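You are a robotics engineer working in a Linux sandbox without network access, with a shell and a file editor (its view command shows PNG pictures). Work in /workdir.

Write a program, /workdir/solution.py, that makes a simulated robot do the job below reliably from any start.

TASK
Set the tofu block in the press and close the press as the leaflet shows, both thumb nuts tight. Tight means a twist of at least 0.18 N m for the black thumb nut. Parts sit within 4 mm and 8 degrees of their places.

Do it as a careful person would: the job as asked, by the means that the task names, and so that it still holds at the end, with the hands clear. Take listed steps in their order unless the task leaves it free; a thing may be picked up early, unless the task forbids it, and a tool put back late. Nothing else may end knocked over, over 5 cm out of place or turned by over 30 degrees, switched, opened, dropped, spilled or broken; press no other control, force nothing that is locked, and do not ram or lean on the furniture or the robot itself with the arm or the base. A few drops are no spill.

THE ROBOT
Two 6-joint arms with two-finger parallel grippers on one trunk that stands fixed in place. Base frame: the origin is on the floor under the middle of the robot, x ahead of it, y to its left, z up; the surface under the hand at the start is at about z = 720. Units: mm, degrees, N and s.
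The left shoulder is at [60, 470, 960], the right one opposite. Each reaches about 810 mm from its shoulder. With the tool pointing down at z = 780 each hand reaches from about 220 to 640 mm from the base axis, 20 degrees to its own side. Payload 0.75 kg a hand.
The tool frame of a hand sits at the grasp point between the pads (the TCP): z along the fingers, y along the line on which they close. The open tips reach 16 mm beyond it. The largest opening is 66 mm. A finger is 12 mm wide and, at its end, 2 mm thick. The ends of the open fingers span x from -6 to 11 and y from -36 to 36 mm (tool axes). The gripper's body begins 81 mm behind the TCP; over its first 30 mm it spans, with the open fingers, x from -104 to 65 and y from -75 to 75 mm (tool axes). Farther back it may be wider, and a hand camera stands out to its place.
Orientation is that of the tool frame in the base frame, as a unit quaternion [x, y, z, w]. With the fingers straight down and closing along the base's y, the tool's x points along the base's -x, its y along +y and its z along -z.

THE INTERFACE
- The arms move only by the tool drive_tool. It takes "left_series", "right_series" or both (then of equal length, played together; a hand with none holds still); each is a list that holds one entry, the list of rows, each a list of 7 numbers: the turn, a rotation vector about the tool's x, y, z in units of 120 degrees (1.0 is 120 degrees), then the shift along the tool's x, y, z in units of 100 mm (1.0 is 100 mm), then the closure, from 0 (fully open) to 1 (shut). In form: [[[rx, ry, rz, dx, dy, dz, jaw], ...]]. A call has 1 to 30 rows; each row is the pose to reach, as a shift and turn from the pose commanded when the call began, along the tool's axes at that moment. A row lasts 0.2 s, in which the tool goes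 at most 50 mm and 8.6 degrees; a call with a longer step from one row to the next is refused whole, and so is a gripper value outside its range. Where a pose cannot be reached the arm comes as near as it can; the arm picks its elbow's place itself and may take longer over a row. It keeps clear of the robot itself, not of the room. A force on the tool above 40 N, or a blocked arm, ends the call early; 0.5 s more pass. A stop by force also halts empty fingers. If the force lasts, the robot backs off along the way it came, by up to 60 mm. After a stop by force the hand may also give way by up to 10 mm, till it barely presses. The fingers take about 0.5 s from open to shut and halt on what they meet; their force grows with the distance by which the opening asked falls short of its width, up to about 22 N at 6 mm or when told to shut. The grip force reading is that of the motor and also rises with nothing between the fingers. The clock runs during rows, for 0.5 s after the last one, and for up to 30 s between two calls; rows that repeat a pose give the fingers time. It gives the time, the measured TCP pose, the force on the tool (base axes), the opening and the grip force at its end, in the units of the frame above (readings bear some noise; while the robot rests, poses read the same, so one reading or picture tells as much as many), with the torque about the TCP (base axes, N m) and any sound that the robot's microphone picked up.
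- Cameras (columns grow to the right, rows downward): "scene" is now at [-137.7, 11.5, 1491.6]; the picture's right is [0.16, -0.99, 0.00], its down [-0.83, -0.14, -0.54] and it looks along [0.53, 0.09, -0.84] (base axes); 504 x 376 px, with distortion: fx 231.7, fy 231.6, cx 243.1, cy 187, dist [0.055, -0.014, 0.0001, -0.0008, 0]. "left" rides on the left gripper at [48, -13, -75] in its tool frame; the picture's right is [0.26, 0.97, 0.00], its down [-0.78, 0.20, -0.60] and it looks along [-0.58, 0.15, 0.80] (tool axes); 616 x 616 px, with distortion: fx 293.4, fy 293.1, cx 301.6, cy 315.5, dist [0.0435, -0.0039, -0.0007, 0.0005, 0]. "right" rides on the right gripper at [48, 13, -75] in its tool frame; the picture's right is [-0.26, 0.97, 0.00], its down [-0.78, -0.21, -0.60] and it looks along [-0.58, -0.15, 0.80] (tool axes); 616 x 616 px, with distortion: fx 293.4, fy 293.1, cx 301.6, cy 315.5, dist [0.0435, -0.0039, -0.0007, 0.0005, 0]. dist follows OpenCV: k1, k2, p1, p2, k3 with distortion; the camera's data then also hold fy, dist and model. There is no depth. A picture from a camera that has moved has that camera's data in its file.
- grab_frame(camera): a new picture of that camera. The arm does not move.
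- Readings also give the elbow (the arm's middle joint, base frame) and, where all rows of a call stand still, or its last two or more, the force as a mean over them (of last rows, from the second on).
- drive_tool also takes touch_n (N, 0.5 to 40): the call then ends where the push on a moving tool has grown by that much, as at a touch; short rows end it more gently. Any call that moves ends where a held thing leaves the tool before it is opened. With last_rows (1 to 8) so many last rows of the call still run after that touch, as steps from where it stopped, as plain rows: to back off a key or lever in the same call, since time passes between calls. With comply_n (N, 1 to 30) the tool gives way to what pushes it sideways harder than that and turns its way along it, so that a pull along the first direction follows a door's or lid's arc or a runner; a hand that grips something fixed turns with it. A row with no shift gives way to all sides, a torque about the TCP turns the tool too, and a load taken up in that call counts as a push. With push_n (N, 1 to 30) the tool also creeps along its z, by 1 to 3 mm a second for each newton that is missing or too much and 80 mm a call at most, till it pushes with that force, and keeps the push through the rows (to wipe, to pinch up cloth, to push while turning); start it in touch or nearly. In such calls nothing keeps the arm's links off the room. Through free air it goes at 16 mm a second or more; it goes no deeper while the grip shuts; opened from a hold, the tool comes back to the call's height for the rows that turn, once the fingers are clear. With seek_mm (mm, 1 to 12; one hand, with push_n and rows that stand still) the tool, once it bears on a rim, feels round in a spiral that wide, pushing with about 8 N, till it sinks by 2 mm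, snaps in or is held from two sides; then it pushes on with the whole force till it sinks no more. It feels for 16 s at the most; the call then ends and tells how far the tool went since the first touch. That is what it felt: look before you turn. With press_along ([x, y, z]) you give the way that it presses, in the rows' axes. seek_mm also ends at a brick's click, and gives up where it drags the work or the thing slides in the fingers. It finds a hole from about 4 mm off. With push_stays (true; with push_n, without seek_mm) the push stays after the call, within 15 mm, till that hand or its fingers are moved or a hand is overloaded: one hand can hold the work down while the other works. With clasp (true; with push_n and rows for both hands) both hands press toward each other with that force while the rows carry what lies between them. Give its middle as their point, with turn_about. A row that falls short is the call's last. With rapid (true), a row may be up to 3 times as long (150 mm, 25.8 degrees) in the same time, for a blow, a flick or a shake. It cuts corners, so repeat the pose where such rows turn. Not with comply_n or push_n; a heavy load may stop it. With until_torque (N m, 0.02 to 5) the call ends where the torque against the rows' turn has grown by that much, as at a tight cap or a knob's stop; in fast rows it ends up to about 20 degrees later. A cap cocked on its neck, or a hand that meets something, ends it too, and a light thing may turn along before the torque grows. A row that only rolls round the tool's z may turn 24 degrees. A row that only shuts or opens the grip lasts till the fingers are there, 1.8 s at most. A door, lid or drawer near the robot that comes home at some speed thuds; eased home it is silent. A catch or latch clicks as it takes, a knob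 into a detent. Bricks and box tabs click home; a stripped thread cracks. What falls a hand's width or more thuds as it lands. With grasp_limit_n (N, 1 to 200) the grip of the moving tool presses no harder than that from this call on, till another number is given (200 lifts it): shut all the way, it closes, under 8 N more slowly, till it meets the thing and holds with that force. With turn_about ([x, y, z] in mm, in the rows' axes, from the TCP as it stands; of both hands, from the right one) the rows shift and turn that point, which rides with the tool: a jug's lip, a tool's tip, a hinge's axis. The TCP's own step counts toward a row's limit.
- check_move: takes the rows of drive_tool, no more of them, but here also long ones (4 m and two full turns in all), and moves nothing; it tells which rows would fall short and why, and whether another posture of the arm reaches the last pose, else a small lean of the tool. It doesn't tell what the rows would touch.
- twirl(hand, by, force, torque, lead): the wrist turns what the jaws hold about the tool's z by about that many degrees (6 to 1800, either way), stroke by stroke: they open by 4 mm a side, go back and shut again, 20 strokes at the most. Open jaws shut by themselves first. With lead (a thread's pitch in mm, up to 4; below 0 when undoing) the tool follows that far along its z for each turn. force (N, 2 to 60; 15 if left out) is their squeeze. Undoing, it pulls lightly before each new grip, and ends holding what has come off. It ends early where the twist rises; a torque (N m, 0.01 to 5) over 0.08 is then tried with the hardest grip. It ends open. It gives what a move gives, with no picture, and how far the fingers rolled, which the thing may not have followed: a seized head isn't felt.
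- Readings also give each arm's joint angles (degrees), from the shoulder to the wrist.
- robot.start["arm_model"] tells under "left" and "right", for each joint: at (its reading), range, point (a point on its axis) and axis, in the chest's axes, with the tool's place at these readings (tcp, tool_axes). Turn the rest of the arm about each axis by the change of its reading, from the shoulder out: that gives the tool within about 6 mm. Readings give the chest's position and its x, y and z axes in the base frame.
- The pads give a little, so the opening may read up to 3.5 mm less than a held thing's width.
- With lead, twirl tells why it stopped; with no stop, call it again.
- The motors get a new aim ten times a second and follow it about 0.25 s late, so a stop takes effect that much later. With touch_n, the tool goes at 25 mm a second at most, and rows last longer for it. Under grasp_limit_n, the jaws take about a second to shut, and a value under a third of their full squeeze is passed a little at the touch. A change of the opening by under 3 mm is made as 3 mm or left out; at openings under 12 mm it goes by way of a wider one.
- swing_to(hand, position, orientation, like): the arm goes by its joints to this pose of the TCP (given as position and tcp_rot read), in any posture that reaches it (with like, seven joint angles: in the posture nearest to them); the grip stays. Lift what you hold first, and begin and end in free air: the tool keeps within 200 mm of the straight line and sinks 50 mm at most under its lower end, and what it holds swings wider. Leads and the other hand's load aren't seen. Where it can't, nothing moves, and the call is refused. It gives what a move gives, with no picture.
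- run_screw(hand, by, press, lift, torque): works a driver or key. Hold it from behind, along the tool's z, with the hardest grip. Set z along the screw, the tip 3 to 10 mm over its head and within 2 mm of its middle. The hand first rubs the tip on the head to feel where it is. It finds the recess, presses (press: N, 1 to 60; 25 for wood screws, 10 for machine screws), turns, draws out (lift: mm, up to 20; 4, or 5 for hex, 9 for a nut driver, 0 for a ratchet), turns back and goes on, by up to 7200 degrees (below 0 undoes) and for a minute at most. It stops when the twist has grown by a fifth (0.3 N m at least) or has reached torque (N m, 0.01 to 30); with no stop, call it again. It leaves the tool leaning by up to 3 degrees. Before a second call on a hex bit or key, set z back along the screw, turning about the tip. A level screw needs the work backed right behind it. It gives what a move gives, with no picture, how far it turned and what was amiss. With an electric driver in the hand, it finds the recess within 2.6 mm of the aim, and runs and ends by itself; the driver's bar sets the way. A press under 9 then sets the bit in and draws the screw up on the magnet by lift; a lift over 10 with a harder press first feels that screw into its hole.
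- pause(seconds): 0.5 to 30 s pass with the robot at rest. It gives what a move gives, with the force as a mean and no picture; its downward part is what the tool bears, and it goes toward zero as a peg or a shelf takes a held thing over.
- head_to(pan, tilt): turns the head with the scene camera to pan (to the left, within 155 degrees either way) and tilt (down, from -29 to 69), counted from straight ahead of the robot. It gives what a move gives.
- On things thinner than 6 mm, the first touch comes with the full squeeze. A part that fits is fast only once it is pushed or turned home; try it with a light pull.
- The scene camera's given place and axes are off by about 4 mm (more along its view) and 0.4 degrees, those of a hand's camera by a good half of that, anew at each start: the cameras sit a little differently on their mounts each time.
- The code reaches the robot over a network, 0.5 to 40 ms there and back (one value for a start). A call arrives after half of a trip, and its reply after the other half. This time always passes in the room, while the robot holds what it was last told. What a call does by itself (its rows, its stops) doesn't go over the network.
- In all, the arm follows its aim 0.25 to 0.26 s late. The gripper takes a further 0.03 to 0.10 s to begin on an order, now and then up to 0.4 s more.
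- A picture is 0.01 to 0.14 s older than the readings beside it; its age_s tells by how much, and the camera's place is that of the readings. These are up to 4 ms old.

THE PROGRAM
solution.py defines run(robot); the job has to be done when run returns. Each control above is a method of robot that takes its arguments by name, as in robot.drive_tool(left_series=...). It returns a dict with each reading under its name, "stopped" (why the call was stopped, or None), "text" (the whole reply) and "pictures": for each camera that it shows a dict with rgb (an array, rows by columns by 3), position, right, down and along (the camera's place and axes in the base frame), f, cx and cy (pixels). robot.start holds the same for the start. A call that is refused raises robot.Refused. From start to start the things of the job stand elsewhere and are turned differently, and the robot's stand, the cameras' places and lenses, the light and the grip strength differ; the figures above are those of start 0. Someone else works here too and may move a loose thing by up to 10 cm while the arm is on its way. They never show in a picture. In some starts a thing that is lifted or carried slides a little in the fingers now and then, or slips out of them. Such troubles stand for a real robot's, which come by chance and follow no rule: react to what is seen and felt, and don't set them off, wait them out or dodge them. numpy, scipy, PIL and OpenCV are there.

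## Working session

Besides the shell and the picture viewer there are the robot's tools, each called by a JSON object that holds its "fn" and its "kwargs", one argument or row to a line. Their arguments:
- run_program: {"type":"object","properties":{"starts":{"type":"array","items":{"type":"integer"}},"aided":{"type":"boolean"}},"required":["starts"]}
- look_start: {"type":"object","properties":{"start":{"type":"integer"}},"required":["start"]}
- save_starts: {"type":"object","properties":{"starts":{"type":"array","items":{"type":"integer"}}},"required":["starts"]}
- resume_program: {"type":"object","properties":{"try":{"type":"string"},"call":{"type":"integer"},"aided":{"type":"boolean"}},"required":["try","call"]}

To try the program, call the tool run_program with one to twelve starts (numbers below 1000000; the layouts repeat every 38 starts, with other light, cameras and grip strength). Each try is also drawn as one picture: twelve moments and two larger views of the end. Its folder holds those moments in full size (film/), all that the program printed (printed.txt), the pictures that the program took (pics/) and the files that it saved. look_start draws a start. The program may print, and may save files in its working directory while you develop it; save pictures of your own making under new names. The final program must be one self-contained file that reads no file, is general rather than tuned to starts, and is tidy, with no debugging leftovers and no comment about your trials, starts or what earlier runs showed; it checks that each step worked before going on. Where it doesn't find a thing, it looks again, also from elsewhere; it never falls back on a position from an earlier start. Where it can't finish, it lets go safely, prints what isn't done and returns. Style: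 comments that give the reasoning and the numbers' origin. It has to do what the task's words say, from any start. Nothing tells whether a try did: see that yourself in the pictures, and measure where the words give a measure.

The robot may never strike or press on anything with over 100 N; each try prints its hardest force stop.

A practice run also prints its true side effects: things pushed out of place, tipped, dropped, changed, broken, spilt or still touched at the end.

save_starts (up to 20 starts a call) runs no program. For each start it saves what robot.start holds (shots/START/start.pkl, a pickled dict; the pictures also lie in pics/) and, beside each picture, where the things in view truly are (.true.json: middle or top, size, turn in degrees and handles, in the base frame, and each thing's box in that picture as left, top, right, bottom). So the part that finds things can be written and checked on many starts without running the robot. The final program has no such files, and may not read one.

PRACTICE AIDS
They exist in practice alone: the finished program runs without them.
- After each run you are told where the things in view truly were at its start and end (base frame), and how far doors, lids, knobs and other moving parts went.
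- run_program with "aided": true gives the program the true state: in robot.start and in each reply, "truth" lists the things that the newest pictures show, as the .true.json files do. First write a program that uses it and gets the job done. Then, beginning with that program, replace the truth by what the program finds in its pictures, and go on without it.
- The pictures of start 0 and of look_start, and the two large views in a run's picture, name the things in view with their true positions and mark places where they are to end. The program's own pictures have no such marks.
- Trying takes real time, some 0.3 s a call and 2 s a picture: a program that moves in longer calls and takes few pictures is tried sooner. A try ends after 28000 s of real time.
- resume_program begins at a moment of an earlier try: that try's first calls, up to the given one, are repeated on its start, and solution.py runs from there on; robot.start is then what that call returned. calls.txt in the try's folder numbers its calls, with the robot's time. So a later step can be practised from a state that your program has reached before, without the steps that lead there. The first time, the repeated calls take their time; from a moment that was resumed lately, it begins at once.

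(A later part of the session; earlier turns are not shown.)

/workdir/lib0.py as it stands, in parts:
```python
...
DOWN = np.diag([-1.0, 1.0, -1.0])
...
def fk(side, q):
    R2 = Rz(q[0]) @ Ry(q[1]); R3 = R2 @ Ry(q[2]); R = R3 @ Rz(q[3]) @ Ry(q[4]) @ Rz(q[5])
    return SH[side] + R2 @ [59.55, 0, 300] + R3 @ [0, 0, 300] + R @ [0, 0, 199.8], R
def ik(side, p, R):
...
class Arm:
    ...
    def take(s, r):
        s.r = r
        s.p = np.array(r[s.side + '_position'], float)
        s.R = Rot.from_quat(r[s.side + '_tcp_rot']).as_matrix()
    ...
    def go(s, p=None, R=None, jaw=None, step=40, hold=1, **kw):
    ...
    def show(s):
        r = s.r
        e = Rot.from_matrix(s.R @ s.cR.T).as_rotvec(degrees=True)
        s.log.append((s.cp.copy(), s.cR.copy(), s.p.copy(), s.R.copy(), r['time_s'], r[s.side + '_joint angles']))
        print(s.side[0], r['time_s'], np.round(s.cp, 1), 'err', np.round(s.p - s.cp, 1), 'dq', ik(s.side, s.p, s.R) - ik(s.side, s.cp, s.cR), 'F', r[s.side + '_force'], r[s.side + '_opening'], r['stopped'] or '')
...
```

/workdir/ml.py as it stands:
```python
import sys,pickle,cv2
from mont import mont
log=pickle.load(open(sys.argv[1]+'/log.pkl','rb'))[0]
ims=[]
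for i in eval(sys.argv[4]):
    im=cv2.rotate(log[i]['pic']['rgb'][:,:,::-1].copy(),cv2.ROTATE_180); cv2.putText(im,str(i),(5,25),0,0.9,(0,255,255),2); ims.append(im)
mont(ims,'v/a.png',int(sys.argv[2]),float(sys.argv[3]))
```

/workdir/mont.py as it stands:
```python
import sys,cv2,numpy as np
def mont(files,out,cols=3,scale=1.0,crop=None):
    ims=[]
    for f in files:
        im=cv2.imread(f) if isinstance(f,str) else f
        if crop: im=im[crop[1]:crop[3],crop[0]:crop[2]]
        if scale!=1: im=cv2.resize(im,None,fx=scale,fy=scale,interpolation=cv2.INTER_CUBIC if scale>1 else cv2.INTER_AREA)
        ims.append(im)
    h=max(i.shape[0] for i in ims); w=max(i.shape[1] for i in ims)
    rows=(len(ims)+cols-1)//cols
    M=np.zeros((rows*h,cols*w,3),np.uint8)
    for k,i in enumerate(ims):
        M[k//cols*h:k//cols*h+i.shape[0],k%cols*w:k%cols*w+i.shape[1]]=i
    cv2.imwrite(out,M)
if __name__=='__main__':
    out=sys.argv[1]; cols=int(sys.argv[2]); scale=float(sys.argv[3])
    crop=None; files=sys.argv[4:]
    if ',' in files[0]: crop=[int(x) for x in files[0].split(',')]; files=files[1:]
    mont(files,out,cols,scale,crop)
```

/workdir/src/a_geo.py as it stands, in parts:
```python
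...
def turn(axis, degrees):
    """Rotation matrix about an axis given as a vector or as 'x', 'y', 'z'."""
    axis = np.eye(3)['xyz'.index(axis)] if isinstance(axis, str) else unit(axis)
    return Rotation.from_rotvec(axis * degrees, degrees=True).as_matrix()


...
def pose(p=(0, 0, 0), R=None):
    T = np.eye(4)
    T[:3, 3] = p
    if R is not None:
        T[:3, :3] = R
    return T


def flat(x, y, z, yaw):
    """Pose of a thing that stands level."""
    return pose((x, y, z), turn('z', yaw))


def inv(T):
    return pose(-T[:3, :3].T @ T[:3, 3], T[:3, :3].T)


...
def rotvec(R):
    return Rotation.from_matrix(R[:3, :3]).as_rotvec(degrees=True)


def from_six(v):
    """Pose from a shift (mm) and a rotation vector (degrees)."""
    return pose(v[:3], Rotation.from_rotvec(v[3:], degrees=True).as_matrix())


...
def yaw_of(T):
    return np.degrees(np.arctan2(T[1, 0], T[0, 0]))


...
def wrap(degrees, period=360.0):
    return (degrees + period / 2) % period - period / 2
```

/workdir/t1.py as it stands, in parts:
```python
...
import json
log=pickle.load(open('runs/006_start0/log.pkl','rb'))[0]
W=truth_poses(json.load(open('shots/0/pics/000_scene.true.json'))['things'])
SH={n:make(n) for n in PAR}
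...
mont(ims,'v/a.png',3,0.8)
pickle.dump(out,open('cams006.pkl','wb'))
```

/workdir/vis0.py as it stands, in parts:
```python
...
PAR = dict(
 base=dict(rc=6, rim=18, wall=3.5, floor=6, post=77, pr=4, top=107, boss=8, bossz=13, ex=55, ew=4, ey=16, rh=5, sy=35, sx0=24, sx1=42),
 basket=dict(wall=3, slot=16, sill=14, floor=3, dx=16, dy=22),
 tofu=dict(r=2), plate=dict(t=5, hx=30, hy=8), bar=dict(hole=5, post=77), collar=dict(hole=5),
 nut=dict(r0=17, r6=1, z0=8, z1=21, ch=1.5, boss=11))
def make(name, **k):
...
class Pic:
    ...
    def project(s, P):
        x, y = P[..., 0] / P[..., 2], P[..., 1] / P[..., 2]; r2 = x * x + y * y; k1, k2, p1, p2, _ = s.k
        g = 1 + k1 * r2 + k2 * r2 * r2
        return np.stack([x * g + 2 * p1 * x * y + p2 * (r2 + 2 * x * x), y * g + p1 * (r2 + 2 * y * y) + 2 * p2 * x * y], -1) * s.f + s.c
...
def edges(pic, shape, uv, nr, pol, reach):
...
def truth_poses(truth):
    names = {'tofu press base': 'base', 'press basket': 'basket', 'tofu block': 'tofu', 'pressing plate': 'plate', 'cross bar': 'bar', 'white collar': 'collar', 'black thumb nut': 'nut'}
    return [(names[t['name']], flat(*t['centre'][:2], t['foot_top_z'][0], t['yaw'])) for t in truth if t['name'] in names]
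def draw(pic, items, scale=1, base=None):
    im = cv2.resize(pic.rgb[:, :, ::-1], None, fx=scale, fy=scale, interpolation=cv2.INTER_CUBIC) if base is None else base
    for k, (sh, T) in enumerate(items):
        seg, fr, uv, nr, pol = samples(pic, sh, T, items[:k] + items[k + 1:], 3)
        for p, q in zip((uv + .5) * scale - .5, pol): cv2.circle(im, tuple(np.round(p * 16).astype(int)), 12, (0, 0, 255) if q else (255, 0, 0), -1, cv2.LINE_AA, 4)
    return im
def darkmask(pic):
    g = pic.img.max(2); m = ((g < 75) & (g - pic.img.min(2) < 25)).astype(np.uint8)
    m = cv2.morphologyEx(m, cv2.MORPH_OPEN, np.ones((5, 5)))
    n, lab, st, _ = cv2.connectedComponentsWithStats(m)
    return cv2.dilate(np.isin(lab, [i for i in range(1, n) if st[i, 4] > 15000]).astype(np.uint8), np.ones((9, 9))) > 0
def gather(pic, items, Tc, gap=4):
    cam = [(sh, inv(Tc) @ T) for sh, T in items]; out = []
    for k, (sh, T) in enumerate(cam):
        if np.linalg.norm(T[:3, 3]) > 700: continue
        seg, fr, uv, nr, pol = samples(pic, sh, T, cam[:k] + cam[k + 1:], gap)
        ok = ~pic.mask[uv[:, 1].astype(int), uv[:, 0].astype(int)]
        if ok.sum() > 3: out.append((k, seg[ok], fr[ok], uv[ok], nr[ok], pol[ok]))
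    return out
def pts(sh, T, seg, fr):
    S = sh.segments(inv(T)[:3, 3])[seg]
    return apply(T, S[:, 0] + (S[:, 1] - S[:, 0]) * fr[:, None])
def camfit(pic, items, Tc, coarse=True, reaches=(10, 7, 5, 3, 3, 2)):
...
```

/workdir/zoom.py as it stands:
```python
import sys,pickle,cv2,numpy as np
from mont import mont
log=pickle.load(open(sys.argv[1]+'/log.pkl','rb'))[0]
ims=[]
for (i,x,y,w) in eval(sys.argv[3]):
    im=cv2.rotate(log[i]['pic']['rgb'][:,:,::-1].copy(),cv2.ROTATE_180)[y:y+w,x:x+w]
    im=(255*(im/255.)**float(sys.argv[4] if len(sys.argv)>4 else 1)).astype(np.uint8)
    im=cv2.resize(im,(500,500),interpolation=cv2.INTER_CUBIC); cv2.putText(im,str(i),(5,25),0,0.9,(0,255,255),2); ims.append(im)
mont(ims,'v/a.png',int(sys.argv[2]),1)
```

```bash
cd /workdir; cat > ba.py <<'E'
from vis0 import *
import vis0
from mont import mont
import json
log=pickle.load(open('runs/006_start0/log.pkl','rb'))[0]
W=truth_poses(json.load(open('shots/0/pics/000_scene.true.json'))['things'])
cams=pickle.load(open('cams006.pkl','rb'))
pics={i:Pic(log[i]['pic']) for i in cams}
items=[(make(n),T) for n,T in W]
for i,j in ((1,0),(17,16)):
    E=cams[j]@inv(pics[j].T); T=pose(pics[i].T[:3,3]+cams[j][:3,3]-pics[j].T[:3,3],E[:3,:3]@pics[i].T[:3,:3])
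    cams[i],m,n=camfit(pics[i],items,T,False)
for p in pics.values(): p.mask=darkmask(p)
fixed={('basket','floor'),('basket','dx'),('basket','dy')}
keys=[(n,k) for n in PAR for k in PAR[n] if (n,k) not in fixed]
ids=list(cams); nc=6*len(ids); no=3*len(W); NP=nc+no+len(keys)
for reach in (5,4,4,3,3,2.5,2,2,2):
    SH={n:make(n) for n in PAR}; items=[(SH[n],T) for n,T in W]
    SHd={(n,k):make(n,**{k:PAR[n][k]+.01}) for n,k in keys}
    H=np.zeros((NP,NP));g=np.zeros(NP);allr=[]
    for a,i in enumerate(ids):
        p=pics[i]
        for k,seg,fr,uv,nr,pol in gather(p,items,cams[i]):
            n,To=W[k]; T=inv(cams[i])@To
            if np.linalg.norm(T[:3,3])>400: continue
            off,ok,_=edges(p,SH[n],uv,nr,pol,reach)
            if ok.sum()<3: continue
            seg,fr,uv,nr,off=seg[ok],fr[ok],uv[ok],nr[ok],off[ok]
            f=lambda sh,T:((p.project(pts(sh,T,seg,fr))-uv)*nr).sum(1)/.01
            cols=list(range(6*a,6*a+6))+list(range(nc+3*k,nc+3*k+3)); J=[f(SH[n],inv(from_six(np.eye(6)[j]*.01))@T) for j in range(6)]+[f(SH[n],T@from_six(np.eye(6)[j]*.01)) for j in (0,1,5)]
            for b,key in enumerate(keys):
                if key[0]==n: cols.append(nc+no+b); J.append(f(SHd[key],T))
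            J=np.array(J).T; w=1/(1+(off/(reach*.2))**2)
            H[np.ix_(cols,cols)]+=J.T@(J*w[:,None]); g[cols]+=J.T@(w*off); allr+=list(off)
    d=np.full(NP,.1); d[nc+no:]=1
    for k,(n,T) in enumerate(W):
        if n=='base': d[nc+3*k:nc+3*k+3]=1e8
    x=np.linalg.solve(H+np.diag(d),g)
    for a,i in enumerate(ids): cams[i]=cams[i]@from_six(x[6*a:6*a+6])
    for k,(n,T) in enumerate(W): v=x[nc+3*k:nc+3*k+3]; W[k]=(n,T@flat(v[0],v[1],0,v[2]))
    for b,(n,k) in enumerate(keys): PAR[n][k]+=x[nc+no+b]
    print(reach,np.median(np.abs(allr)),len(allr))
for n in PAR: print(n,{k:round(float(v),2) for k,v in PAR[n].items()})
for n,T in W: print(n,T[:3,3],round(yaw_of(T),1))
pickle.dump((cams,W,PAR),open('ba006.pkl','wb'))
E
time python3 ba.py
cat > t2.py <<'E'
from vis0 import *
from mont import mont
import sys
log=pickle.load(open('runs/006_start0/log.pkl','rb'))[0]
cams,W,P=pickle.load(open('ba006.pkl','rb')); PAR.update(P)
ims=[]
for (i,x,y,w) in eval(sys.argv[1]):
    p=Pic(log[i]['pic']); s=int(np.ceil(500/w))
    im=cv2.rotate(draw(p,[(make(n),inv(cams[i])@T) for n,T in W],s),cv2.ROTATE_180)[y*s:(y+w)*s,x*s:(x+w)*s]
    ims.append(cv2.resize(im,(500,500),interpolation=cv2.INTER_AREA))
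mont(ims,'v/a.png',3,1)
E
python3 t2.py "[(5,255,235,190),(24,0,380,190),(23,280,305,100),(8,215,230,220),(14,245,270,230),(15,200,210,180)]"
```

```text
5 0.5288284448906779 19832
4 0.411685049533844 19641
4 0.37040674686431885 19648
3 0.3350921869277954 19189
3 0.3094594478607178 19113
2.5 0.28567617386579514 18802
2 0.26554276794195175 18498
2 0.25400934368371964 18472
2 0.24678783118724823 18470
base {'rc': 7.28, 'rim': 18.89, 'wall': 3.82, 'floor': 6.33, 'post': 76.38, 'pr': 3.58, 'top': 106.54, 'boss': 7.79, 'bossz': 14.65, 'ex': 55.17, 'ew': 4.2, 'ey': 15.56, 'rh': 5.71, 'sy': 34.94, 'sx0': 25.03, 'sx1': 42.68}
basket {'wall': 2.82, 'slot': 15.93, 'sill': 13.59, 'floor': 3.0, 'dx': 16.0, 'dy': 22.0}
tofu {'r': 2.47}
plate {'t': 6.34, 'hx': 29.58, 'hy': 7.77}
bar {'hole': 5.02, 'post': 76.17}
collar {'hole': 4.6}
nut {'r0': 17.03, 'r6': -0.89, 'z0': 7.89, 'z1': 20.94, 'ch': 1.88, 'boss': 11.04}
basket [525.66 248.76 729.  ] 97.2
tofu [317.59 314.43 729.  ] 51.5
plate [296.99 106.21 729.  ] -116.7
bar [ 436.48 -205.64  739.  ] -90.0
collar [ 386.84 -370.7   720.  ] -101.0
collar [ 360.44 -273.82  729.  ] 171.3
nut [308.1  -34.05 729.  ] -138.9
nut [ 293.74 -254.97  729.  ] -162.5
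base [487.  20. 729.] -90.0
real	0m19.708s
user	0m19.644s
sys	0m0.254s
```

View /workdir/v/a.png

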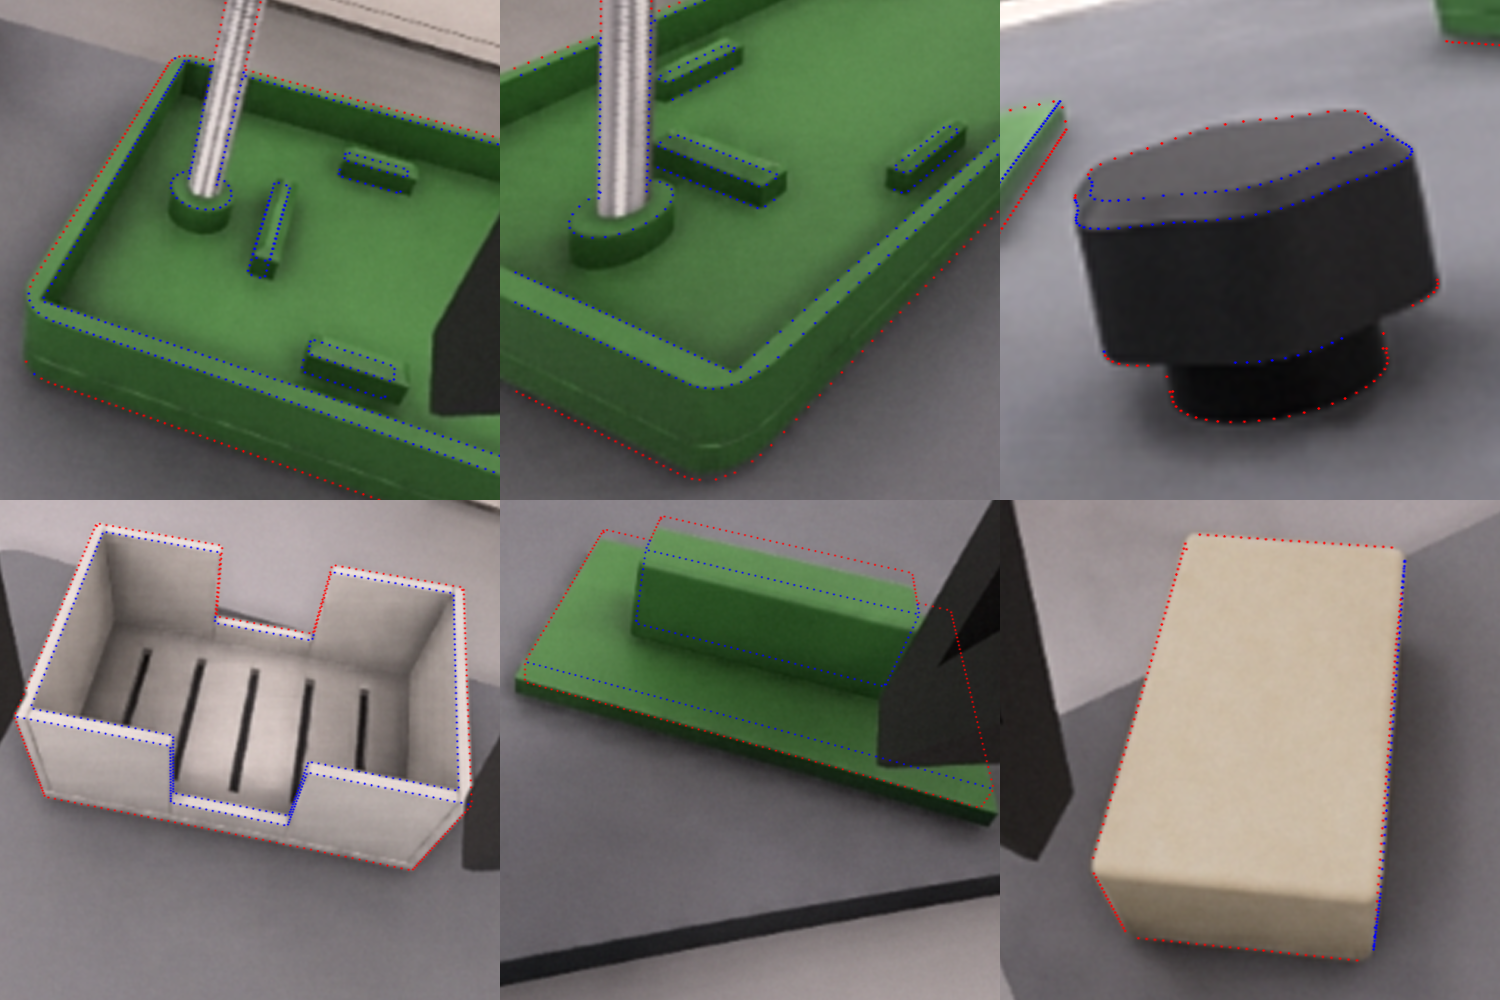

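```bash
cd /workdir; cat > t3.py <<'E'
from vis0 import *
from lib0 import fk,ik
from scipy.optimize import least_squares
log=pickle.load(open('runs/006_start0/log.pkl','rb'))[0]
cams,W,P=pickle.load(open('ba006.pkl','rb'))
def grav(q):
    q=np.radians(q); a=q[1]+np.radians(11.2); b=q[1]+q[2]
    _,R=fk('left',np.degrees(np.r_[0,q[1:]]))
    z=R[:,2]; f=np.array([np.sin(b),0,np.cos(b)])
    m=np.cross(z*0.09,[0,0,-1])*0.9*9.8
    ax5=turn('y',np.degrees(b))@turn('z',np.degrees(q[3]))@[0,1,0]
    t3=9.8*(0.9*.3+0.7*.17)*np.sin(b)+m[1]; t2=t3+9.8*(1.6*.306+.8*.2)*np.sin(a)
    return np.array([0,t2,t3,m@f,m@ax5,0])
for side in ('left','right'):
    ids=[i for i in cams if log[i]['side']==side and i not in(14,15,19,16,22,23,6,11)]
    D=[]
    for i in ids:
        r=log[i]['r'];T=pose(r[side+'_position'],Rotation.from_quat(r[side+'_tcp_rot']).as_matrix())
        q=ik(side,T[:3,3],T[:3,:3]); dq=wrap(q-ik(side,log[i]['cp'],log[i]['cR']))
        D.append((q,dq,inv(T)@Pic(log[i]['pic']).T,cams[i]))
    for mode in (0,1):
        def res(x,show=False):
            out=[]
            for (q,dq,X,C),i in zip(D,ids):
                d=x[:6]+(x[12:18]*grav(q) if mode else 0)
                T=pose(*fk(side,q+d))@from_six(x[6:12])@X
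                e=np.r_[C[:3,3]-T[:3,3],rotvec(C@inv(T))]
                if show:
                    Tt=C@inv(from_six(x[6:12])@X); print(i,e,'dj',wrap(ik(side,Tt[:3,3],Tt[:3,:3])-q-d),'lag',dq)
                out+=list(e/[1,1,1,.3,.3,.3])
            return np.r_[out,x[:6]/3,x[6:9]/2,x[9:12]/.3,x[12:]/2]
        x=least_squares(res,np.zeros(18),loss='soft_l1').x
        print(side,mode,x[:6],x[6:12],x[12:],np.std(res(x)[:-18].reshape(-1,6),0)*[1,1,1,.3,.3,.3])
    res(x,True)
E
python3 t3.py
```

```text
left 0 [ 1.25 -1.14  1.18 -3.84 -1.09  0.41] [-0.99  0.89  6.94  0.11  0.22  0.  ] [0. 0. 0. 0. 0. 0.] [3.94 1.37 2.56 0.2  0.9  0.16]
left 1 [ 1.26 -1.3  -0.16 -3.89 -1.32  0.44] [-1.06  1.13  6.22  0.04  0.26  0.  ] [-0.    0.02  0.45  0.3  -2.45  0.  ] [3.87 1.18 2.04 0.28 0.96 0.16]
0 [ 0.09  1.12  0.47 -0.36 -0.17 -0.02] dj [ 0.11 -0.41  0.64 -0.12 -0.6   0.19] lag [-0.19 -0.03 -0.67 -0.19  1.02 -0.04]
1 [-15.66   3.78  -6.3   -0.71  -3.64  -0.55] dj [-1.44 -4.5   8.7   2.06 -7.35 -0.91] lag [-0.19 -0.37  0.01 -0.25  0.28 -0.04]
2 [-0.44  1.12  2.16 -0.49 -0.   -0.19] dj [ 0.13 -0.54  0.53 -0.38 -0.31  0.42] lag [-0.14 -0.42 -0.53 -0.07  0.29 -0.36]
3 [-0.26 -0.56 -0.28 -0.08 -0.21  0.1 ] dj [-0.07 -0.07  0.16  0.06 -0.32 -0.16] lag [-0.07 -0.29  0.03 -0.23  0.29 -0.03]
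4 [-3.42  0.7  -1.86 -0.4  -0.91  0.09] dj [-0.23 -1.55  3.13  0.27 -2.55 -0.17] lag [ 0.32  0.05 -0.4  -0.22  0.48  0.5 ]
5 [-2.19  0.15  3.36  0.13  0.9  -0.05] dj [-0.01 -0.35 -0.12 -1.28  0.93  1.07] lag [ 0.1  -0.44 -0.7  -0.36  0.42  0.34]
7 [ 0.42 -0.62  0.11  0.01 -0.21  0.08] dj [-0.05  0.05 -0.15  0.16 -0.05 -0.18] lag [-0.44  1.47  0.69  0.19 -0.29 -0.16]
8 [ 1.27  1.   -0.86  0.2  -0.02  0.05] dj [ 0.13  0.21 -0.2   0.22  0.06 -0.03] lag [-0.46 -0.98 -0.35 -0.16  0.87 -0.27]
9 [ 0.96  0.78 -0.95  0.04  0.03  0.07] dj [ 0.13  0.21 -0.16  0.03 -0.01  0.05] lag [-0.33 -0.43  0.06 -0.33 -0.06 -0.32]
10 [ 0.23  0.91 -0.88  0.05 -0.17  0.04] dj [ 0.08  0.    0.18  0.1  -0.33  0.02] lag [-0.16 -0.3   0.19 -0.52  0.19  0.07]
12 [0.07 0.62 0.2  0.14 0.14 0.  ] dj [ 0.07 -0.01 -0.02  0.02  0.22  0.05] lag [ 0.21  1.27  0.45  0.11 -0.19  0.14]
13 [-0.84 -0.86 -0.63  0.13  0.28  0.03] dj [-0.12  0.22 -0.18 -0.18  0.23 -0.04] lag [ 0.25 -0.85  0.72 -0.07 -0.01 -0.11]
24 [ 0.18  0.38 -0.12 -0.05  0.2   0.09] dj [ 0.12  0.05 -0.02 -0.03  0.17 -0.08] lag [-0.23 -0.8   0.33  0.15 -0.04 -0.48]
25 [-0.28 -0.73  1.47  0.18  0.14 -0.12] dj [ -0.09  -0.14  -0.28  29.2    0.02 -29.2 ] lag [   2.79    1.37   -1.09  126.34    0.3  -121.65]
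26 [-0.38 -0.97  1.08  0.19  0.19 -0.02] dj [ -0.13  -0.05  -0.31  28.26  -0.05 -28.4 ] lag [   2.79    1.37   -1.09  126.34    0.3  -121.65]
27 [-0.42 -1.06  1.12  0.21  0.18  0.  ] dj [ -0.16  -0.05  -0.33  30.36  -0.08 -30.52] lag [   2.79    1.37   -1.09  126.34    0.3  -121.65]
right 0 [ 0.56  0.65  0.01 -1.75 -0.78  1.4 ] [-2.12  0.96 -0.02  0.15  0.03  0.01] [0. 0. 0. 0. 0. 0.] [1.01 1.09 0.93 0.1  0.1  0.2 ]
right 1 [ 0.56  1.05  0.03 -1.75 -0.77  1.4 ] [-2.11  0.93 -0.03  0.16  0.03  0.01] [ 0.   -0.06 -0.01  0.05  0.2   0.  ] [1.02 1.1  0.87 0.1  0.1  0.2 ]
17 [ 0.72 -0.08 -0.53 -0.15  0.    0.07] dj [-0.03  0.17 -0.2  -0.13  0.13 -0.03] lag [-0.14 -0.67  0.2   0.12  0.41 -0.02]
18 [ 0.16  0.5  -0.73 -0.07 -0.17  0.06] dj [ 0.09  0.1  -0.02 -0.18 -0.19  0.15] lag [ 0.13  1.14  0.04  0.59 -0.1  -0.29]
20 [0.36 0.34 0.23 0.01 0.11 0.13] dj [-0.03  0.07 -0.17  0.12  0.14 -0.24] lag [-0.23 -0.88  0.27 -0.04  0.25  0.16]
21 [-1.9  -2.25  1.49  0.12  0.06 -0.37] dj [-0.01 -0.64  0.86  0.13 -0.29  0.3 ] lag [-0.14 -0.87  0.49 -0.19 -0.05  0.35]
```

```bash
cd /workdir
cat lib0.py > solution.py; cat >> solution.py <<'E'
def run(robot):
    L, R = Arm(robot, 'left'), Arm(robot, 'right')
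    t=time.time()
    def raw(a, r):
        a.take(r); a.show()
    for a, other, P in ((L, R, [380, 80, 880.]), (R, L, [330, -200, 840.])):
        o = [300, 330 if other is L else -330, 1000]
        robot.swing_to(hand=other.side, position=o, orientation=[0, 1, 0, 0])
        a.cp, a.cR = np.array(P), DOWN
        raw(a, robot.swing_to(hand=a.side, position=P, orientation=[0, 1, 0, 0]))
        q0 = ik(a.side, a.cp, a.cR)
        h = np.array([.2, 1.3, .6, .15, .35, .3])
        def goq(d): a.go(*fk(a.side, q0 + d))
        for s in [-2, -3, -2.5, -2, -1.5, -1, -.5, 0, .5, 1, 1.2]:
            goq(h * s)
        for k in range(3): raw(a, robot.pause(seconds=2))
        for s in [1.4, 0.4]: goq(h * s)
        for k in range(3): raw(a, robot.pause(seconds=2))
        for s in [0, -.5, -1, -1.5, -2]: goq(h * s)
        for k in range(3): raw(a, robot.pause(seconds=2))
        for s in [-2.5, -1.5]: goq(h * s)
        for k in range(3): raw(a, robot.pause(seconds=2))
    print('real', time.time()-t)
    pickle.dump(([], L.log, R.log), open('log.pkl', 'wb'))
E
```

```text
(no output)
```

{"fn": "run_program", "kwargs": {
  "starts": [1,2]
}}

```text
start 1: the program ran to its end; ended at 104 s after 68 calls; force stops 0; side effects: none; picture: runs/007_start1/film.png
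truly, at the start (base frame, mm): press basket middle [459.0, 257.0, 752.0], turned -56.0 degrees; tofu block middle [293.0, 238.0, 747.0], turned -109.0 degrees; pressing plate middle [358.0, 57.0, 743.0], turned -71.0 degrees; cross bar middle [437.0, -205.0, 745.0], turned -90.0 degrees; white collar middle [251.0, -188.0, 734.0], turned -118.0 degrees; white collar middle [362.0, -65.0, 734.0], turned -70.0 degrees; black thumb nut middle [248.0, -290.0, 740.0], turned -14.0 degrees; black thumb nut middle [359.0, -286.0, 740.0], turned -53.0 degrees; grey prep board middle [407.0, 20.0, 729.0], turned -90.0 degrees; tofu press base middle [487.0, 20.0, 782.0], turned -90.0 degrees; black sign middle [268.0, -565.0, 762.0], turned -90.0 degrees; sign foot middle [267.0, -565.0, 731.0], turned -90.0 degrees; tofu press leaflet middle [721.0, -41.0, 853.0], turned -92.0 degrees
truly, at the end (base frame, mm): press basket middle [459.0, 257.0, 752.0], turned -56.0 degrees; tofu block middle [293.0, 238.0, 747.0], turned -109.0 degrees; pressing plate middle [358.0, 57.0, 743.0], turned -71.0 degrees; cross bar middle [437.0, -205.0, 745.0], turned -90.0 degrees; white collar middle [251.0, -188.0, 734.0], turned -118.0 degrees; white collar middle [362.0, -65.0, 734.0], turned -70.0 degrees; black thumb nut middle [248.0, -290.0, 740.0], turned -14.0 degrees; black thumb nut middle [359.0, -286.0, 740.0], turned -53.0 degrees; grey prep board middle [407.0, 20.0, 729.0], turned -90.0 degrees; tofu press base middle [487.0, 20.0, 782.0], turned -90.0 degrees; red pusher middle [342.0, 590.0, 763.0], turned -90.0 degrees; black sign middle [268.0, -565.0, 762.0], turned -90.0 degrees; sign foot middle [267.0, -565.0, 731.0], turned -90.0 degrees; tofu press leaflet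 middle [721.0, -41.0, 853.0], turned -92.0 degrees; black wiper cage middle [362.0, 700.0, 750.0], turned -90.0 degrees; green napkin middle [471.0, -605.0, 738.0], its own corners [[544.0, -727.0, 721.0], [516.0, -637.0, 721.0], [410.0, -557.0, 722.0], [541.0, -621.0, 721.0]], 21% lying open
1] F [0.5, 1.2, 1.2] 65.9 
r 67.4 [ 321.6 -205.5  826.9] err [-0.9  1.6 -1. ] dq [ 0.2   0.27 -0.19  0.17  0.05  0.2 ] F [0.0, -0.3, 1.6] 65.9 
r 70.0 [ 321.6 -205.5  826.9] err [-1.2  1.3 -1.4] dq [ 0.2   0.26 -0.07  0.17 -0.06  0.2 ] F [-0.3, -0.6, 1.5] 65.9 
r 72.5 [ 321.6 -205.5  826.9] err [-1.3  1.2 -1.6] dq [ 0.16  0.31 -0.1   0.27  0.    0.09] F [0.0, 0.3, 0.5] 65.9 
r 73.5 [ 320.2 -206.5  824.8] err [-0.2  2.  -0.5] dq [ 0.17  0.25 -0.3   0.14  0.05  0.15] F [1.2, 0.9, 1.3] 65.9 
r 74.4 [ 327.2 -201.8  835.6] err [ -6.   -2.5 -11. ] dq [0.31 1.53 0.25 0.17 0.23 0.01] F [-1.2, -0.6, -1.3] 65.9 
r 76.9 [ 327.2 -201.8  835.6] err [ -5.   -2.  -10.5] dq [ 0.34  1.53  0.11 -0.04  0.21  0.18] F [-0.2, -0.5, 0.1] 65.9 
r 79.5 [ 327.2 -201.8  835.6] err [ -4.6  -1.7 -10.2] dq [0.29 1.53 0.05 0.06 0.2  0.06] F [1.2, 0.9, -1.0] 65.9 
r 82.0 [ 327.2 -201.8  835.6] err [-4.2 -1.4 -9.6] dq [ 0.28  1.52 -0.1   0.06  0.35  0.05] F [0.3, 0.2, -0.3] 65.9 
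r 82.9 [ 330. -200.  840.] err [ -5.6  -2.2 -13.8] dq [0.32 2.01 0.13 0.12 0.05 0.13] F [0.9, 0.7, -1.3] 65.9 
r 83.9 [ 333.4 -197.8  845.6] err [ -6.7  -3.  -15.1] dq [0.37 2.13 0.22 0.08 0.23 0.18] F [0.6, 1.2, -1.9] 65.9 
r 84.8 [ 336.8 -195.7  851.3] err [ -8.   -3.9 -17.5] dq [0.41 2.34 0.42 0.05 0.22 0.35] F [0.6, 0.3, -1.4] 65.9 
r 85.8 [ 340.1 -193.7  857.1] err [ -8.4  -3.8 -17.7] dq [0.47 2.21 0.62 0.02 0.06 0.41] F [0.3, 0.6, -1.5] 65.9 
r 86.7 [ 343.4 -191.7  863. ] err [ -7.1  -4.1 -17.8] dq [ 0.3   2.22  0.57 -0.    0.    0.23] F [1.7, 1.3, -1.1] 65.9 
r 89.2 [ 343.4 -191.7  863. ] err [ -6.5  -3.9 -16.8] dq [0.26 2.11 0.52 0.   0.01 0.19] F [0.7, 2.6, -1.8] 65.9 
r 91.8 [ 343.4 -191.7  863. ] err [ -6.2  -3.5 -16.5] dq [ 0.27  2.06  0.52  0.   -0.11  0.2 ] F [1.3, 0.6, -1.4] 65.9 
r 94.3 [ 343.4 -191.7  863. ] err [ -5.9  -3.  -15.9] dq [ 0.33  2.04  0.42 -0.11 -0.07  0.33] F [1.7, 1.0, -1.2] 65.9 
r 95.2 [ 346.6 -189.8  868.9] err [ -8.   -3.9 -18.5] dq [ 0.42  2.2   0.73 -0.03 -0.06  0.46] F [0.1, 0.4, -1.4] 65.9 
r 96.2 [ 340.1 -193.7  857.1] err [-1.9 -0.1 -6.6] dq [ 0.21  0.88  0.14 -0.07 -0.32 -0.03] F [1.6, 2.0, 0.9] 65.9 
r 98.7 [ 340.1 -193.7  857.1] err [-2.1 -0.6 -6.6] dq [ 0.22  0.85  0.19 -0.17 -0.26  0.04] F [0.9, 1.2, 0.4] 65.9 
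r 101.2 [ 340.1 -193.7  857.1] err [-2.5 -0.8 -6.8] dq [ 0.2   0.85  0.23 -0.07 -0.22 -0.04] F [0.5, -0.2, 0.3] 65.9 
r 103.8 [ 340.1 -193.7  857.1] err [-3.  -0.9 -7.1] dq [ 0.24  0.82  0.35 -0.07 -0.31  0.  ] F [0.3, 0.7, 0.0] 65.9 
real 104.37138843536377

start 2: the program ran to its end; ended at 103 s after 68 calls; force stops 0; side effects: none; picture: runs/007_start2/film.png
truly, at the start (base frame, mm): press basket middle [492.0, 259.0, 752.0], turned -13.0 degrees; tofu block middle [281.0, 274.0, 747.0], turned 88.0 degrees; pressing plate middle [282.0, 103.0, 743.0], turned -20.0 degrees; cross bar middle [437.0, -205.0, 745.0], turned -90.0 degrees; white collar middle [502.0, 159.0, 734.0], turned 72.0 degrees; white collar middle [360.0, -3.0, 734.0], turned -144.0 degrees; black thumb nut middle [362.0, -184.0, 740.0], turned 75.0 degrees; black thumb nut middle [252.0, -305.0, 740.0], turned 135.0 degrees; grey prep board middle [407.0, 20.0, 729.0], turned -90.0 degrees; tofu press base middle [487.0, 20.0, 782.0], turned -90.0 degrees
truly, at the end (base frame, mm): press basket middle [492.0, 259.0, 752.0], turned -13.0 degrees; tofu block middle [281.0, 274.0, 747.0], turned 88.0 degrees; pressing plate middle [282.0, 103.0, 743.0], turned -20.0 degrees; cross bar middle [437.0, -205.0, 745.0], turned -90.0 degrees; white collar middle [502.0, 159.0, 734.0], turned 72.0 degrees; white collar middle [360.0, -3.0, 734.0], turned -144.0 degrees; black thumb nut middle [362.0, -184.0, 740.0], turned 75.0 degrees; black thumb nut middle [252.0, -305.0, 740.0], turned 135.0 degrees; grey prep board middle [407.0, 20.0, 729.0], turned -90.0 degrees; tofu press base middle [487.0, 20.0, 782.0], turned -90.0 degrees; red pusher middle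 [342.0, 590.0, 763.0], turned -90.0 degrees; black sign middle [268.0, -565.0, 762.0], turned -90.0 degrees; sign foot middle [267.0, -565.0, 731.0], turned -90.0 degrees; tofu press leaflet middle [709.0, -52.0, 853.0], turned -84.0 degrees; green napkin middle [471.0, -605.0, 738.0], its own corners [[543.0, -727.0, 721.0], [516.0, -637.0, 721.0], [410.0, -557.0, 722.0], [541.0, -621.0, 721.0]], 21% lying open; black wiper cage middle [362.0, 700.0, 750.0], turned -90.0 degrees
r 67.4 [ 321.6 -205.5  826.9] err [-0.4 -1.  -2.8] dq [-0.12  0.29  0.24  0.14 -0.39 -0.34] F [-0.1, -0.5, 0.4] 66.0 
r 70.0 [ 321.6 -205.5  826.9] err [-0.5 -1.1 -3. ] dq [-0.12  0.38  0.15  0.14 -0.23 -0.34] F [0.3, -0.3, 0.4] 66.0 
r 72.5 [ 321.6 -205.5  826.9] err [-0.7 -1.2 -3.2] dq [-0.11  0.37  0.21  0.14 -0.28 -0.33] F [-0.7, -0.4, 1.5] 66.0 
r 73.4 [ 320.2 -206.5  824.8] err [ 0.6 -0.4 -1.7] dq [-0.16  0.24  0.03  0.11 -0.26 -0.51] F [0.1, 0.8, 0.2] 66.0 
r 74.3 [ 327.2 -201.8  835.6] err [ -5.3  -4.7 -12.2] dq [ 0.01  1.44  0.7   0.15 -0.29 -0.17] F [0.5, 0.1, -0.5] 66.0 
r 76.8 [ 327.2 -201.8  835.6] err [ -4.9  -4.4 -11.7] dq [ 0.04  1.49  0.49  0.05 -0.05 -0.07] F [0.1, -0.2, -1.0] 66.0 
r 79.3 [ 327.2 -201.8  835.6] err [ -4.6  -4.1 -11.5] dq [ 0.04  1.45  0.51  0.05 -0.19 -0.07] F [0.5, 1.2, -0.5] 66.0 
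r 81.9 [ 327.2 -201.8  835.6] err [ -4.3  -3.9 -11.2] dq [ 0.03  1.46  0.42  0.05 -0.1  -0.08] F [0.9, 0.5, -0.8] 66.0 
r 82.8 [ 330. -200.  840.] err [ -6.2  -5.5 -15. ] dq [ 0.07  1.89  0.65  0.   -0.1   0.07] F [-0.1, -1.3, -2.3] 66.0 
r 83.7 [ 333.4 -197.8  845.6] err [ -6.   -4.7 -16.2] dq [ 0.15  2.29  0.24 -0.03  0.3   0.16] F [-0.9, -0.5, -2.4] 66.0 
r 84.7 [ 336.8 -195.7  851.3] err [ -7.1  -5.3 -16.2] dq [ 0.21  2.09  0.52 -0.06  0.3   0.33] F [0.6, -0.2, -2.1] 66.0 
r 85.6 [ 340.1 -193.7  857.1] err [ -6.8  -5.3 -16.6] dq [0.14 2.09 0.55 0.02 0.25 0.31] F [-0.4, 0.4, -2.3] 66.0 
r 86.5 [ 343.4 -191.7  863. ] err [ -7.  -5. -17.] dq [0.15 2.09 0.6  0.11 0.2  0.01] F [0.5, 0.2, -1.1] 66.0 
r 89.0 [ 343.4 -191.7  863. ] err [ -6.3  -4.8 -16.2] dq [0.14 1.96 0.61 0.01 0.07 0.07] F [-0.7, 0.2, -2.2] 66.0 
r 91.5 [ 343.4 -191.7  863. ] err [ -5.8  -4.3 -15.4] dq [0.14 1.89 0.53 0.01 0.05 0.06] F [0.9, 2.1, -1.4] 66.0 
r 94.1 [ 343.4 -191.7  863. ] err [ -5.4  -3.8 -14.9] dq [ 0.19  1.89  0.42 -0.1   0.08  0.07] F [1.0, 0.7, -2.1] 66.0 
r 95.0 [ 346.6 -189.8  868.9] err [ -5.4  -3.9 -16. ] dq [ 0.14  2.12  0.28 -0.    0.31  0.05] F [1.2, 1.4, -1.0] 66.0 
r 95.9 [ 340.1 -193.7  857.1] err [-0.8 -1.  -5.7] dq [-0.04  0.84 -0.02  0.05 -0.04 -0.24] F [0.6, 0.9, 0.8] 66.0 
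r 98.4 [ 340.1 -193.7  857.1] err [-1.1 -1.2 -5.9] dq [-0.03  0.81  0.08  0.05 -0.11 -0.23] F [0.4, 0.8, 0.5] 66.0 
r 101.0 [ 340.1 -193.7  857.1] err [-1.2 -1.5 -6.1] dq [-0.1   0.83  0.09  0.16 -0.06 -0.36] F [0.6, -0.3, 0.3] 66.0 
r 103.5 [ 340.1 -193.7  857.1] err [-1.4 -1.6 -6.2] dq [-0.04  0.85  0.08  0.05  0.01 -0.24] F [-0.3, 0.8, -0.7] 66.0 
real 106.11543846130371
```

```bash
cd /workdir; ls runs; cat > t4.py <<'E'
from lib0 import *
import sys
def fuse(side,p,R,ja):
    s=-1 if side=='left' else 1
    qj=np.array([s*ja[0],ja[1],ja[3],s*ja[4],ja[5],s*ja[6]]); q=qj.copy()
    def res(q):
        pp,RR=fk(side,q); return np.r_[(pp-p)/.1,Rot.from_matrix(RR@R.T).as_rotvec(degrees=True)/.06,(q-qj)/.05]
    for it in range(2):
        r=res(q);J=np.array([res(q+np.eye(6)[j]*.01)-r for j in range(6)]).T/.01; q=q-np.linalg.lstsq(J,r,rcond=None)[0]
    return q,res(q)
for run in sys.argv[1:]:
  _,LL,RL=pickle.load(open(run+'/log.pkl','rb'))
  for side,G in (('left',LL),('right',RL)):
    print(run,side); q0=None; rs=[]
    for cp,cR,p,R,t,ja in G:
        q,r=fuse(side,p,R,ja);qc=ik(side,cp,cR); rs.append(r)
        if q0 is None:q0=qc
        print(t,'%.1f'%((qc-q0)[1]/1.3),'q',q-q0,'lag',q-qc)
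    print(np.mean(rs,0),np.std(rs,0))
E
python3 t4.py $(ls -d runs/*start1 | tail -1) | sed 's/  */ /g'
```

```text
002_start1
004_start0
005_start0
006_start0
007_start1
007_start2
runs/007_start1 left
2.3 0.0 q [-0.18 0.14 0.89 0. 0.43 -0.17] lag [-0.18 0.14 0.89 0. 0.43 -0.17]
3.2 -2.0 q [-0.16 -0.12 0.14 -0.3 -0.69 -0.6 ] lag [0.24 2.48 1.34 0. 0.01 0. ]
4.2 -3.0 q [-0.29 -1.63 -0.73 -0.54 -1.29 -0.62] lag [ 0.31 2.27 1.07 -0.09 -0.24 0.28]
5.1 -2.5 q [-0.4 -1.67 -0.72 -0.49 -1.2 -0.79] lag [ 0.1 1.58 0.78 -0.12 -0.33 -0.04]
6.0 -2.0 q [-0.37 -1.67 -0.54 -0.28 -1.19 -0.49] lag [ 0.03 0.93 0.66 0.02 -0.49 0.11]
7.0 -1.5 q [-0.32 -1.67 0.07 -0.26 -1. -0.47] lag [-0.02 0.28 0.97 -0.03 -0.48 -0.02]
7.9 -1.0 q [-0.3 -1.41 0.08 -0.28 -0.87 -0.51] lag [-0.1 -0.11 0.68 -0.13 -0.52 -0.21]
8.9 -0.5 q [-0.28 -0.46 0.09 -0.1 -0.35 -0.47] lag [-0.18 0.19 0.39 -0.03 -0.18 -0.32]
9.8 0.0 q [-0.15 0.25 0.16 -0.11 -0.17 -0.3 ] lag [-0.15 0.25 0.16 -0.11 -0.17 -0.3 ]
10.7 0.5 q [-0.08 0.63 0.72 -0.03 -0.15 0.31] lag [-0.18 -0.02 0.42 -0.1 -0.32 0.16]
11.8 1.0 q [ 0.12 1.4 1.13 0.04 -0.1 0.44] lag [-0.08 0.1 0.53 -0.11 -0.45 0.14]
12.7 1.2 q [ 0.12 1.82 1.17 -0.01 0.02 0.44] lag [-0.12 0.26 0.45 -0.19 -0.4 0.08]
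15.2 1.2 q [0.14 1.88 1.15 0.01 0.1 0.51] lag [-0.1 0.32 0.43 -0.17 -0.32 0.15]
17.8 1.2 q [0.14 1.91 1.14 0.04 0.11 0.51] lag [-0.1 0.35 0.42 -0.14 -0.31 0.15]
20.3 1.2 q [0.16 1.94 1.17 0.03 0.09 0.47] lag [-0.08 0.38 0.45 -0.15 -0.33 0.11]
21.3 1.4 q [ 0.19 2.21 1.18 -0.01 0.22 0.49] lag [-0.09 0.39 0.34 -0.22 -0.27 0.07]
22.2 0.4 q [0.15 2.21 0.81 0.07 0.25 0.13] lag [0.07 1.69 0.57 0.01 0.11 0.01]
24.7 0.4 q [ 0.15 2.19 0.66 -0. 0.23 0.09] lag [ 0.07 1.67 0.42 -0.06 0.09 -0.03]
27.3 0.4 q [0.19 2.2 0.46 0.02 0.23 0.11] lag [ 0.11 1.68 0.22 -0.04 0.09 -0.01]
29.8 0.4 q [0.17 2.19 0.38 0.02 0.23 0.1 ] lag [ 0.09 1.67 0.14 -0.04 0.09 -0.02]
30.8 0.0 q [0.15 2.18 0.35 0.01 0.23 0.09] lag [0.15 2.18 0.35 0.01 0.23 0.09]
31.7 -0.5 q [0.02 2.13 0.27 0.01 0.02 0.08] lag [0.12 2.78 0.57 0.09 0.19 0.23]
32.6 -1.0 q [-0.07 1.49 -0.15 -0.2 -0.07 0.08] lag [ 0.13 2.79 0.45 -0.05 0.28 0.38]
33.6 -1.5 q [-0.17 0.89 -0.42 -0.22 -0.17 -0.51] lag [ 0.13 2.84 0.48 0.01 0.36 -0.06]
34.5 -2.0 q [-0.3 0.15 -0.56 -0.22 -0.3 -0.62] lag [ 0.1 2.75 0.64 0.08 0.4 -0.02]
37.0 -2.0 q [-0.33 0.08 -0.72 -0.23 -0.36 -0.63] lag [ 0.07 2.68 0.48 0.07 0.34 -0.03]
39.6 -2.0 q [-0.36 0.01 -0.81 -0.23 -0.37 -0.64] lag [ 0.04 2.61 0.39 0.07 0.33 -0.04]
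42.1 -2.0 q [-0.36 -0.09 -0.83 -0.29 -0.48 -0.59] lag [0.04 2.51 0.37 0.01 0.22 0.01]
43.0 -2.5 q [-0.38 -0.61 -0.9 -0.29 -0.69 -0.59] lag [0.12 2.64 0.6 0.08 0.18 0.16]
44.0 -1.5 q [-0.34 -0.63 -0.09 -0.38 -0.87 -0.61] lag [-0.04 1.32 0.81 -0.16 -0.34 -0.16]
46.5 -1.5 q [-0.33 -0.65 -0.05 -0.39 -0.84 -0.61] lag [-0.03 1.3 0.85 -0.16 -0.32 -0.16]
49.1 -1.5 q [-0.32 -0.68 -0. -0.38 -0.85 -0.61] lag [-0.02 1.27 0.9 -0.16 -0.32 -0.16]
51.6 -1.5 q [-0.33 -0.7 0. -0.39 -0.84 -0.61] lag [-0.03 1.25 0.9 -0.16 -0.31 -0.16]
[ 0.07 0.05 0.01 -0.34 0.5 -0.73 0.23 -0.02 -0.01 0.13 -0.03 -0.62] [0.21 0.21 0.14 0.56 0.54 0.48 0.53 0.54 0.44 0.46 0.37 0.4 ]
runs/007_start1 right
54.6 0.0 q [-0.15 0.05 0.69 -0.2 0.47 -0.17] lag [-0.15 0.05 0.69 -0.2 0.47 -0.17]
55.5 -2.0 q [-0.4 -0.54 -0.82 -0.18 -0.44 -0.88] lag [ 0. 2.06 0.38 0.12 0.26 -0.28]
56.5 -3.0 q [-0.4 -1.8 -1.31 -0.45 -0.64 -0.81] lag [ 0.2 2.1 0.49 -0. 0.41 0.09]
57.4 -2.5 q [-0.37 -1.83 -1.33 -0.47 -0.65 -0.68] lag [ 0.13 1.42 0.17 -0.1 0.22 0.07]
58.3 -2.0 q [-0.34 -1.85 -1.28 -0.28 -0.52 -0.67] lag [ 0.06 0.75 -0.08 0.02 0.18 -0.07]
59.3 -1.5 q [-0.35 -1.82 -0.98 -0.23 -0.46 -0.69] lag [-0.05 0.13 -0.08 -0. 0.07 -0.24]
60.2 -1.0 q [-0.25 -1.22 -0.62 -0.23 -0.49 -0.59] lag [-0.05 0.08 -0.02 -0.08 -0.14 -0.29]
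61.2 -0.5 q [-0.05 -0.36 -0.46 -0.12 -0.42 -0.1 ] lag [ 0.05 0.29 -0.16 -0.04 -0.25 0.05]
62.1 0.0 q [ 0.08 0.36 -0.28 -0.13 0.21 -0.09] lag [ 0.08 0.36 -0.28 -0.13 0.21 -0.09]
63.0 0.5 q [0.3 0.86 0.05 0.1 0.21 0.64] lag [ 0.2 0.21 -0.25 0.03 0.03 0.49]
64.0 1.0 q [ 0.42 1.51 0.44 -0. 0.39 0.62] lag [ 0.22 0.21 -0.16 -0.15 0.04 0.32]
64.9 1.2 q [0.41 1.78 0.47 0.42 0.41 0.54] lag [ 0.17 0.22 -0.25 0.24 -0.01 0.18]
67.4 1.2 q [0.42 1.83 0.53 0.39 0.47 0.51] lag [ 0.18 0.27 -0.19 0.21 0.05 0.15]
70.0 1.2 q [0.42 1.87 0.57 0.39 0.47 0.51] lag [ 0.18 0.31 -0.15 0.21 0.05 0.15]
72.5 1.2 q [0.41 1.88 0.6 0.42 0.45 0.5 ] lag [ 0.17 0.32 -0.12 0.24 0.03 0.14]
73.5 1.4 q [0.43 2.05 0.58 0.4 0.48 0.51] lag [ 0.15 0.23 -0.26 0.19 -0.01 0.09]
74.4 0.4 q [0.4 2.08 0.44 0.22 0.46 0.12] lag [ 0.32 1.56 0.2 0.16 0.32 -0. ]
76.9 0.4 q [0.37 2.07 0.33 0.15 0.38 0.12] lag [0.29 1.55 0.09 0.09 0.24 0. ]
79.5 0.4 q [0.35 2.04 0.3 0.17 0.34 0.11] lag [ 0.27 1.52 0.06 0.11 0.2 -0.01]
82.0 0.4 q [0.33 2. 0.21 0.18 0.4 0.1 ] lag [ 0.25 1.48 -0.03 0.12 0.26 -0.02]
82.9 0.0 q [0.3 2.01 0.12 0.14 0.06 0.04] lag [0.3 2.01 0.12 0.14 0.06 0.04]
83.9 -0.5 q [ 0.27 1.47 -0.05 0. 0.01 0.01] lag [0.37 2.12 0.25 0.08 0.19 0.16]
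84.8 -1.0 q [ 0.2 1.06 -0.22 -0.09 -0.07 0.01] lag [0.4 2.36 0.38 0.06 0.28 0.31]
85.8 -1.5 q [ 0.18 0.29 -0.32 -0.22 -0.41 -0.01] lag [0.48 2.24 0.58 0.01 0.11 0.44]
86.7 -2.0 q [-0.1 -0.37 -0.66 -0.29 -0.65 -0.39] lag [0.3 2.23 0.54 0.01 0.05 0.21]
89.2 -2.0 q [-0.13 -0.48 -0.68 -0.31 -0.7 -0.4 ] lag [ 0.27 2.12 0.52 -0.01 0. 0.2 ]
91.8 -2.0 q [-0.13 -0.5 -0.74 -0.31 -0.73 -0.4 ] lag [ 0.27 2.1 0.46 -0.01 -0.03 0.2 ]
94.3 -2.0 q [-0.1 -0.56 -0.78 -0.32 -0.75 -0.39] lag [ 0.3 2.04 0.42 -0.02 -0.05 0.21]
95.2 -2.5 q [-0.09 -1.05 -0.77 -0.37 -0.94 -0.37] lag [ 0.41 2.2 0.73 0. -0.06 0.38]
96.2 -1.5 q [-0.09 -1.07 -0.76 -0.29 -0.83 -0.49] lag [ 0.21 0.88 0.14 -0.07 -0.31 -0.04]
98.7 -1.5 q [-0.11 -1.12 -0.69 -0.33 -0.82 -0.49] lag [ 0.19 0.83 0.21 -0.1 -0.29 -0.04]
101.2 -1.5 q [-0.09 -1.11 -0.64 -0.32 -0.79 -0.43] lag [ 0.21 0.84 0.26 -0.09 -0.26 0.02]
103.8 -1.5 q [-0.06 -1.12 -0.56 -0.3 -0.82 -0.42] lag [ 0.24 0.83 0.34 -0.08 -0.29 0.03]
[ 0.08 -0.01 -0.05 0.26 0.43 0.27 -0.02 -0.22 -0.03 -0.09 -0.01 0.23] [0.19 0.25 0.24 0.62 0.5 0.37 0.54 0.6 0.58 0.42 0.45 0.31]
```

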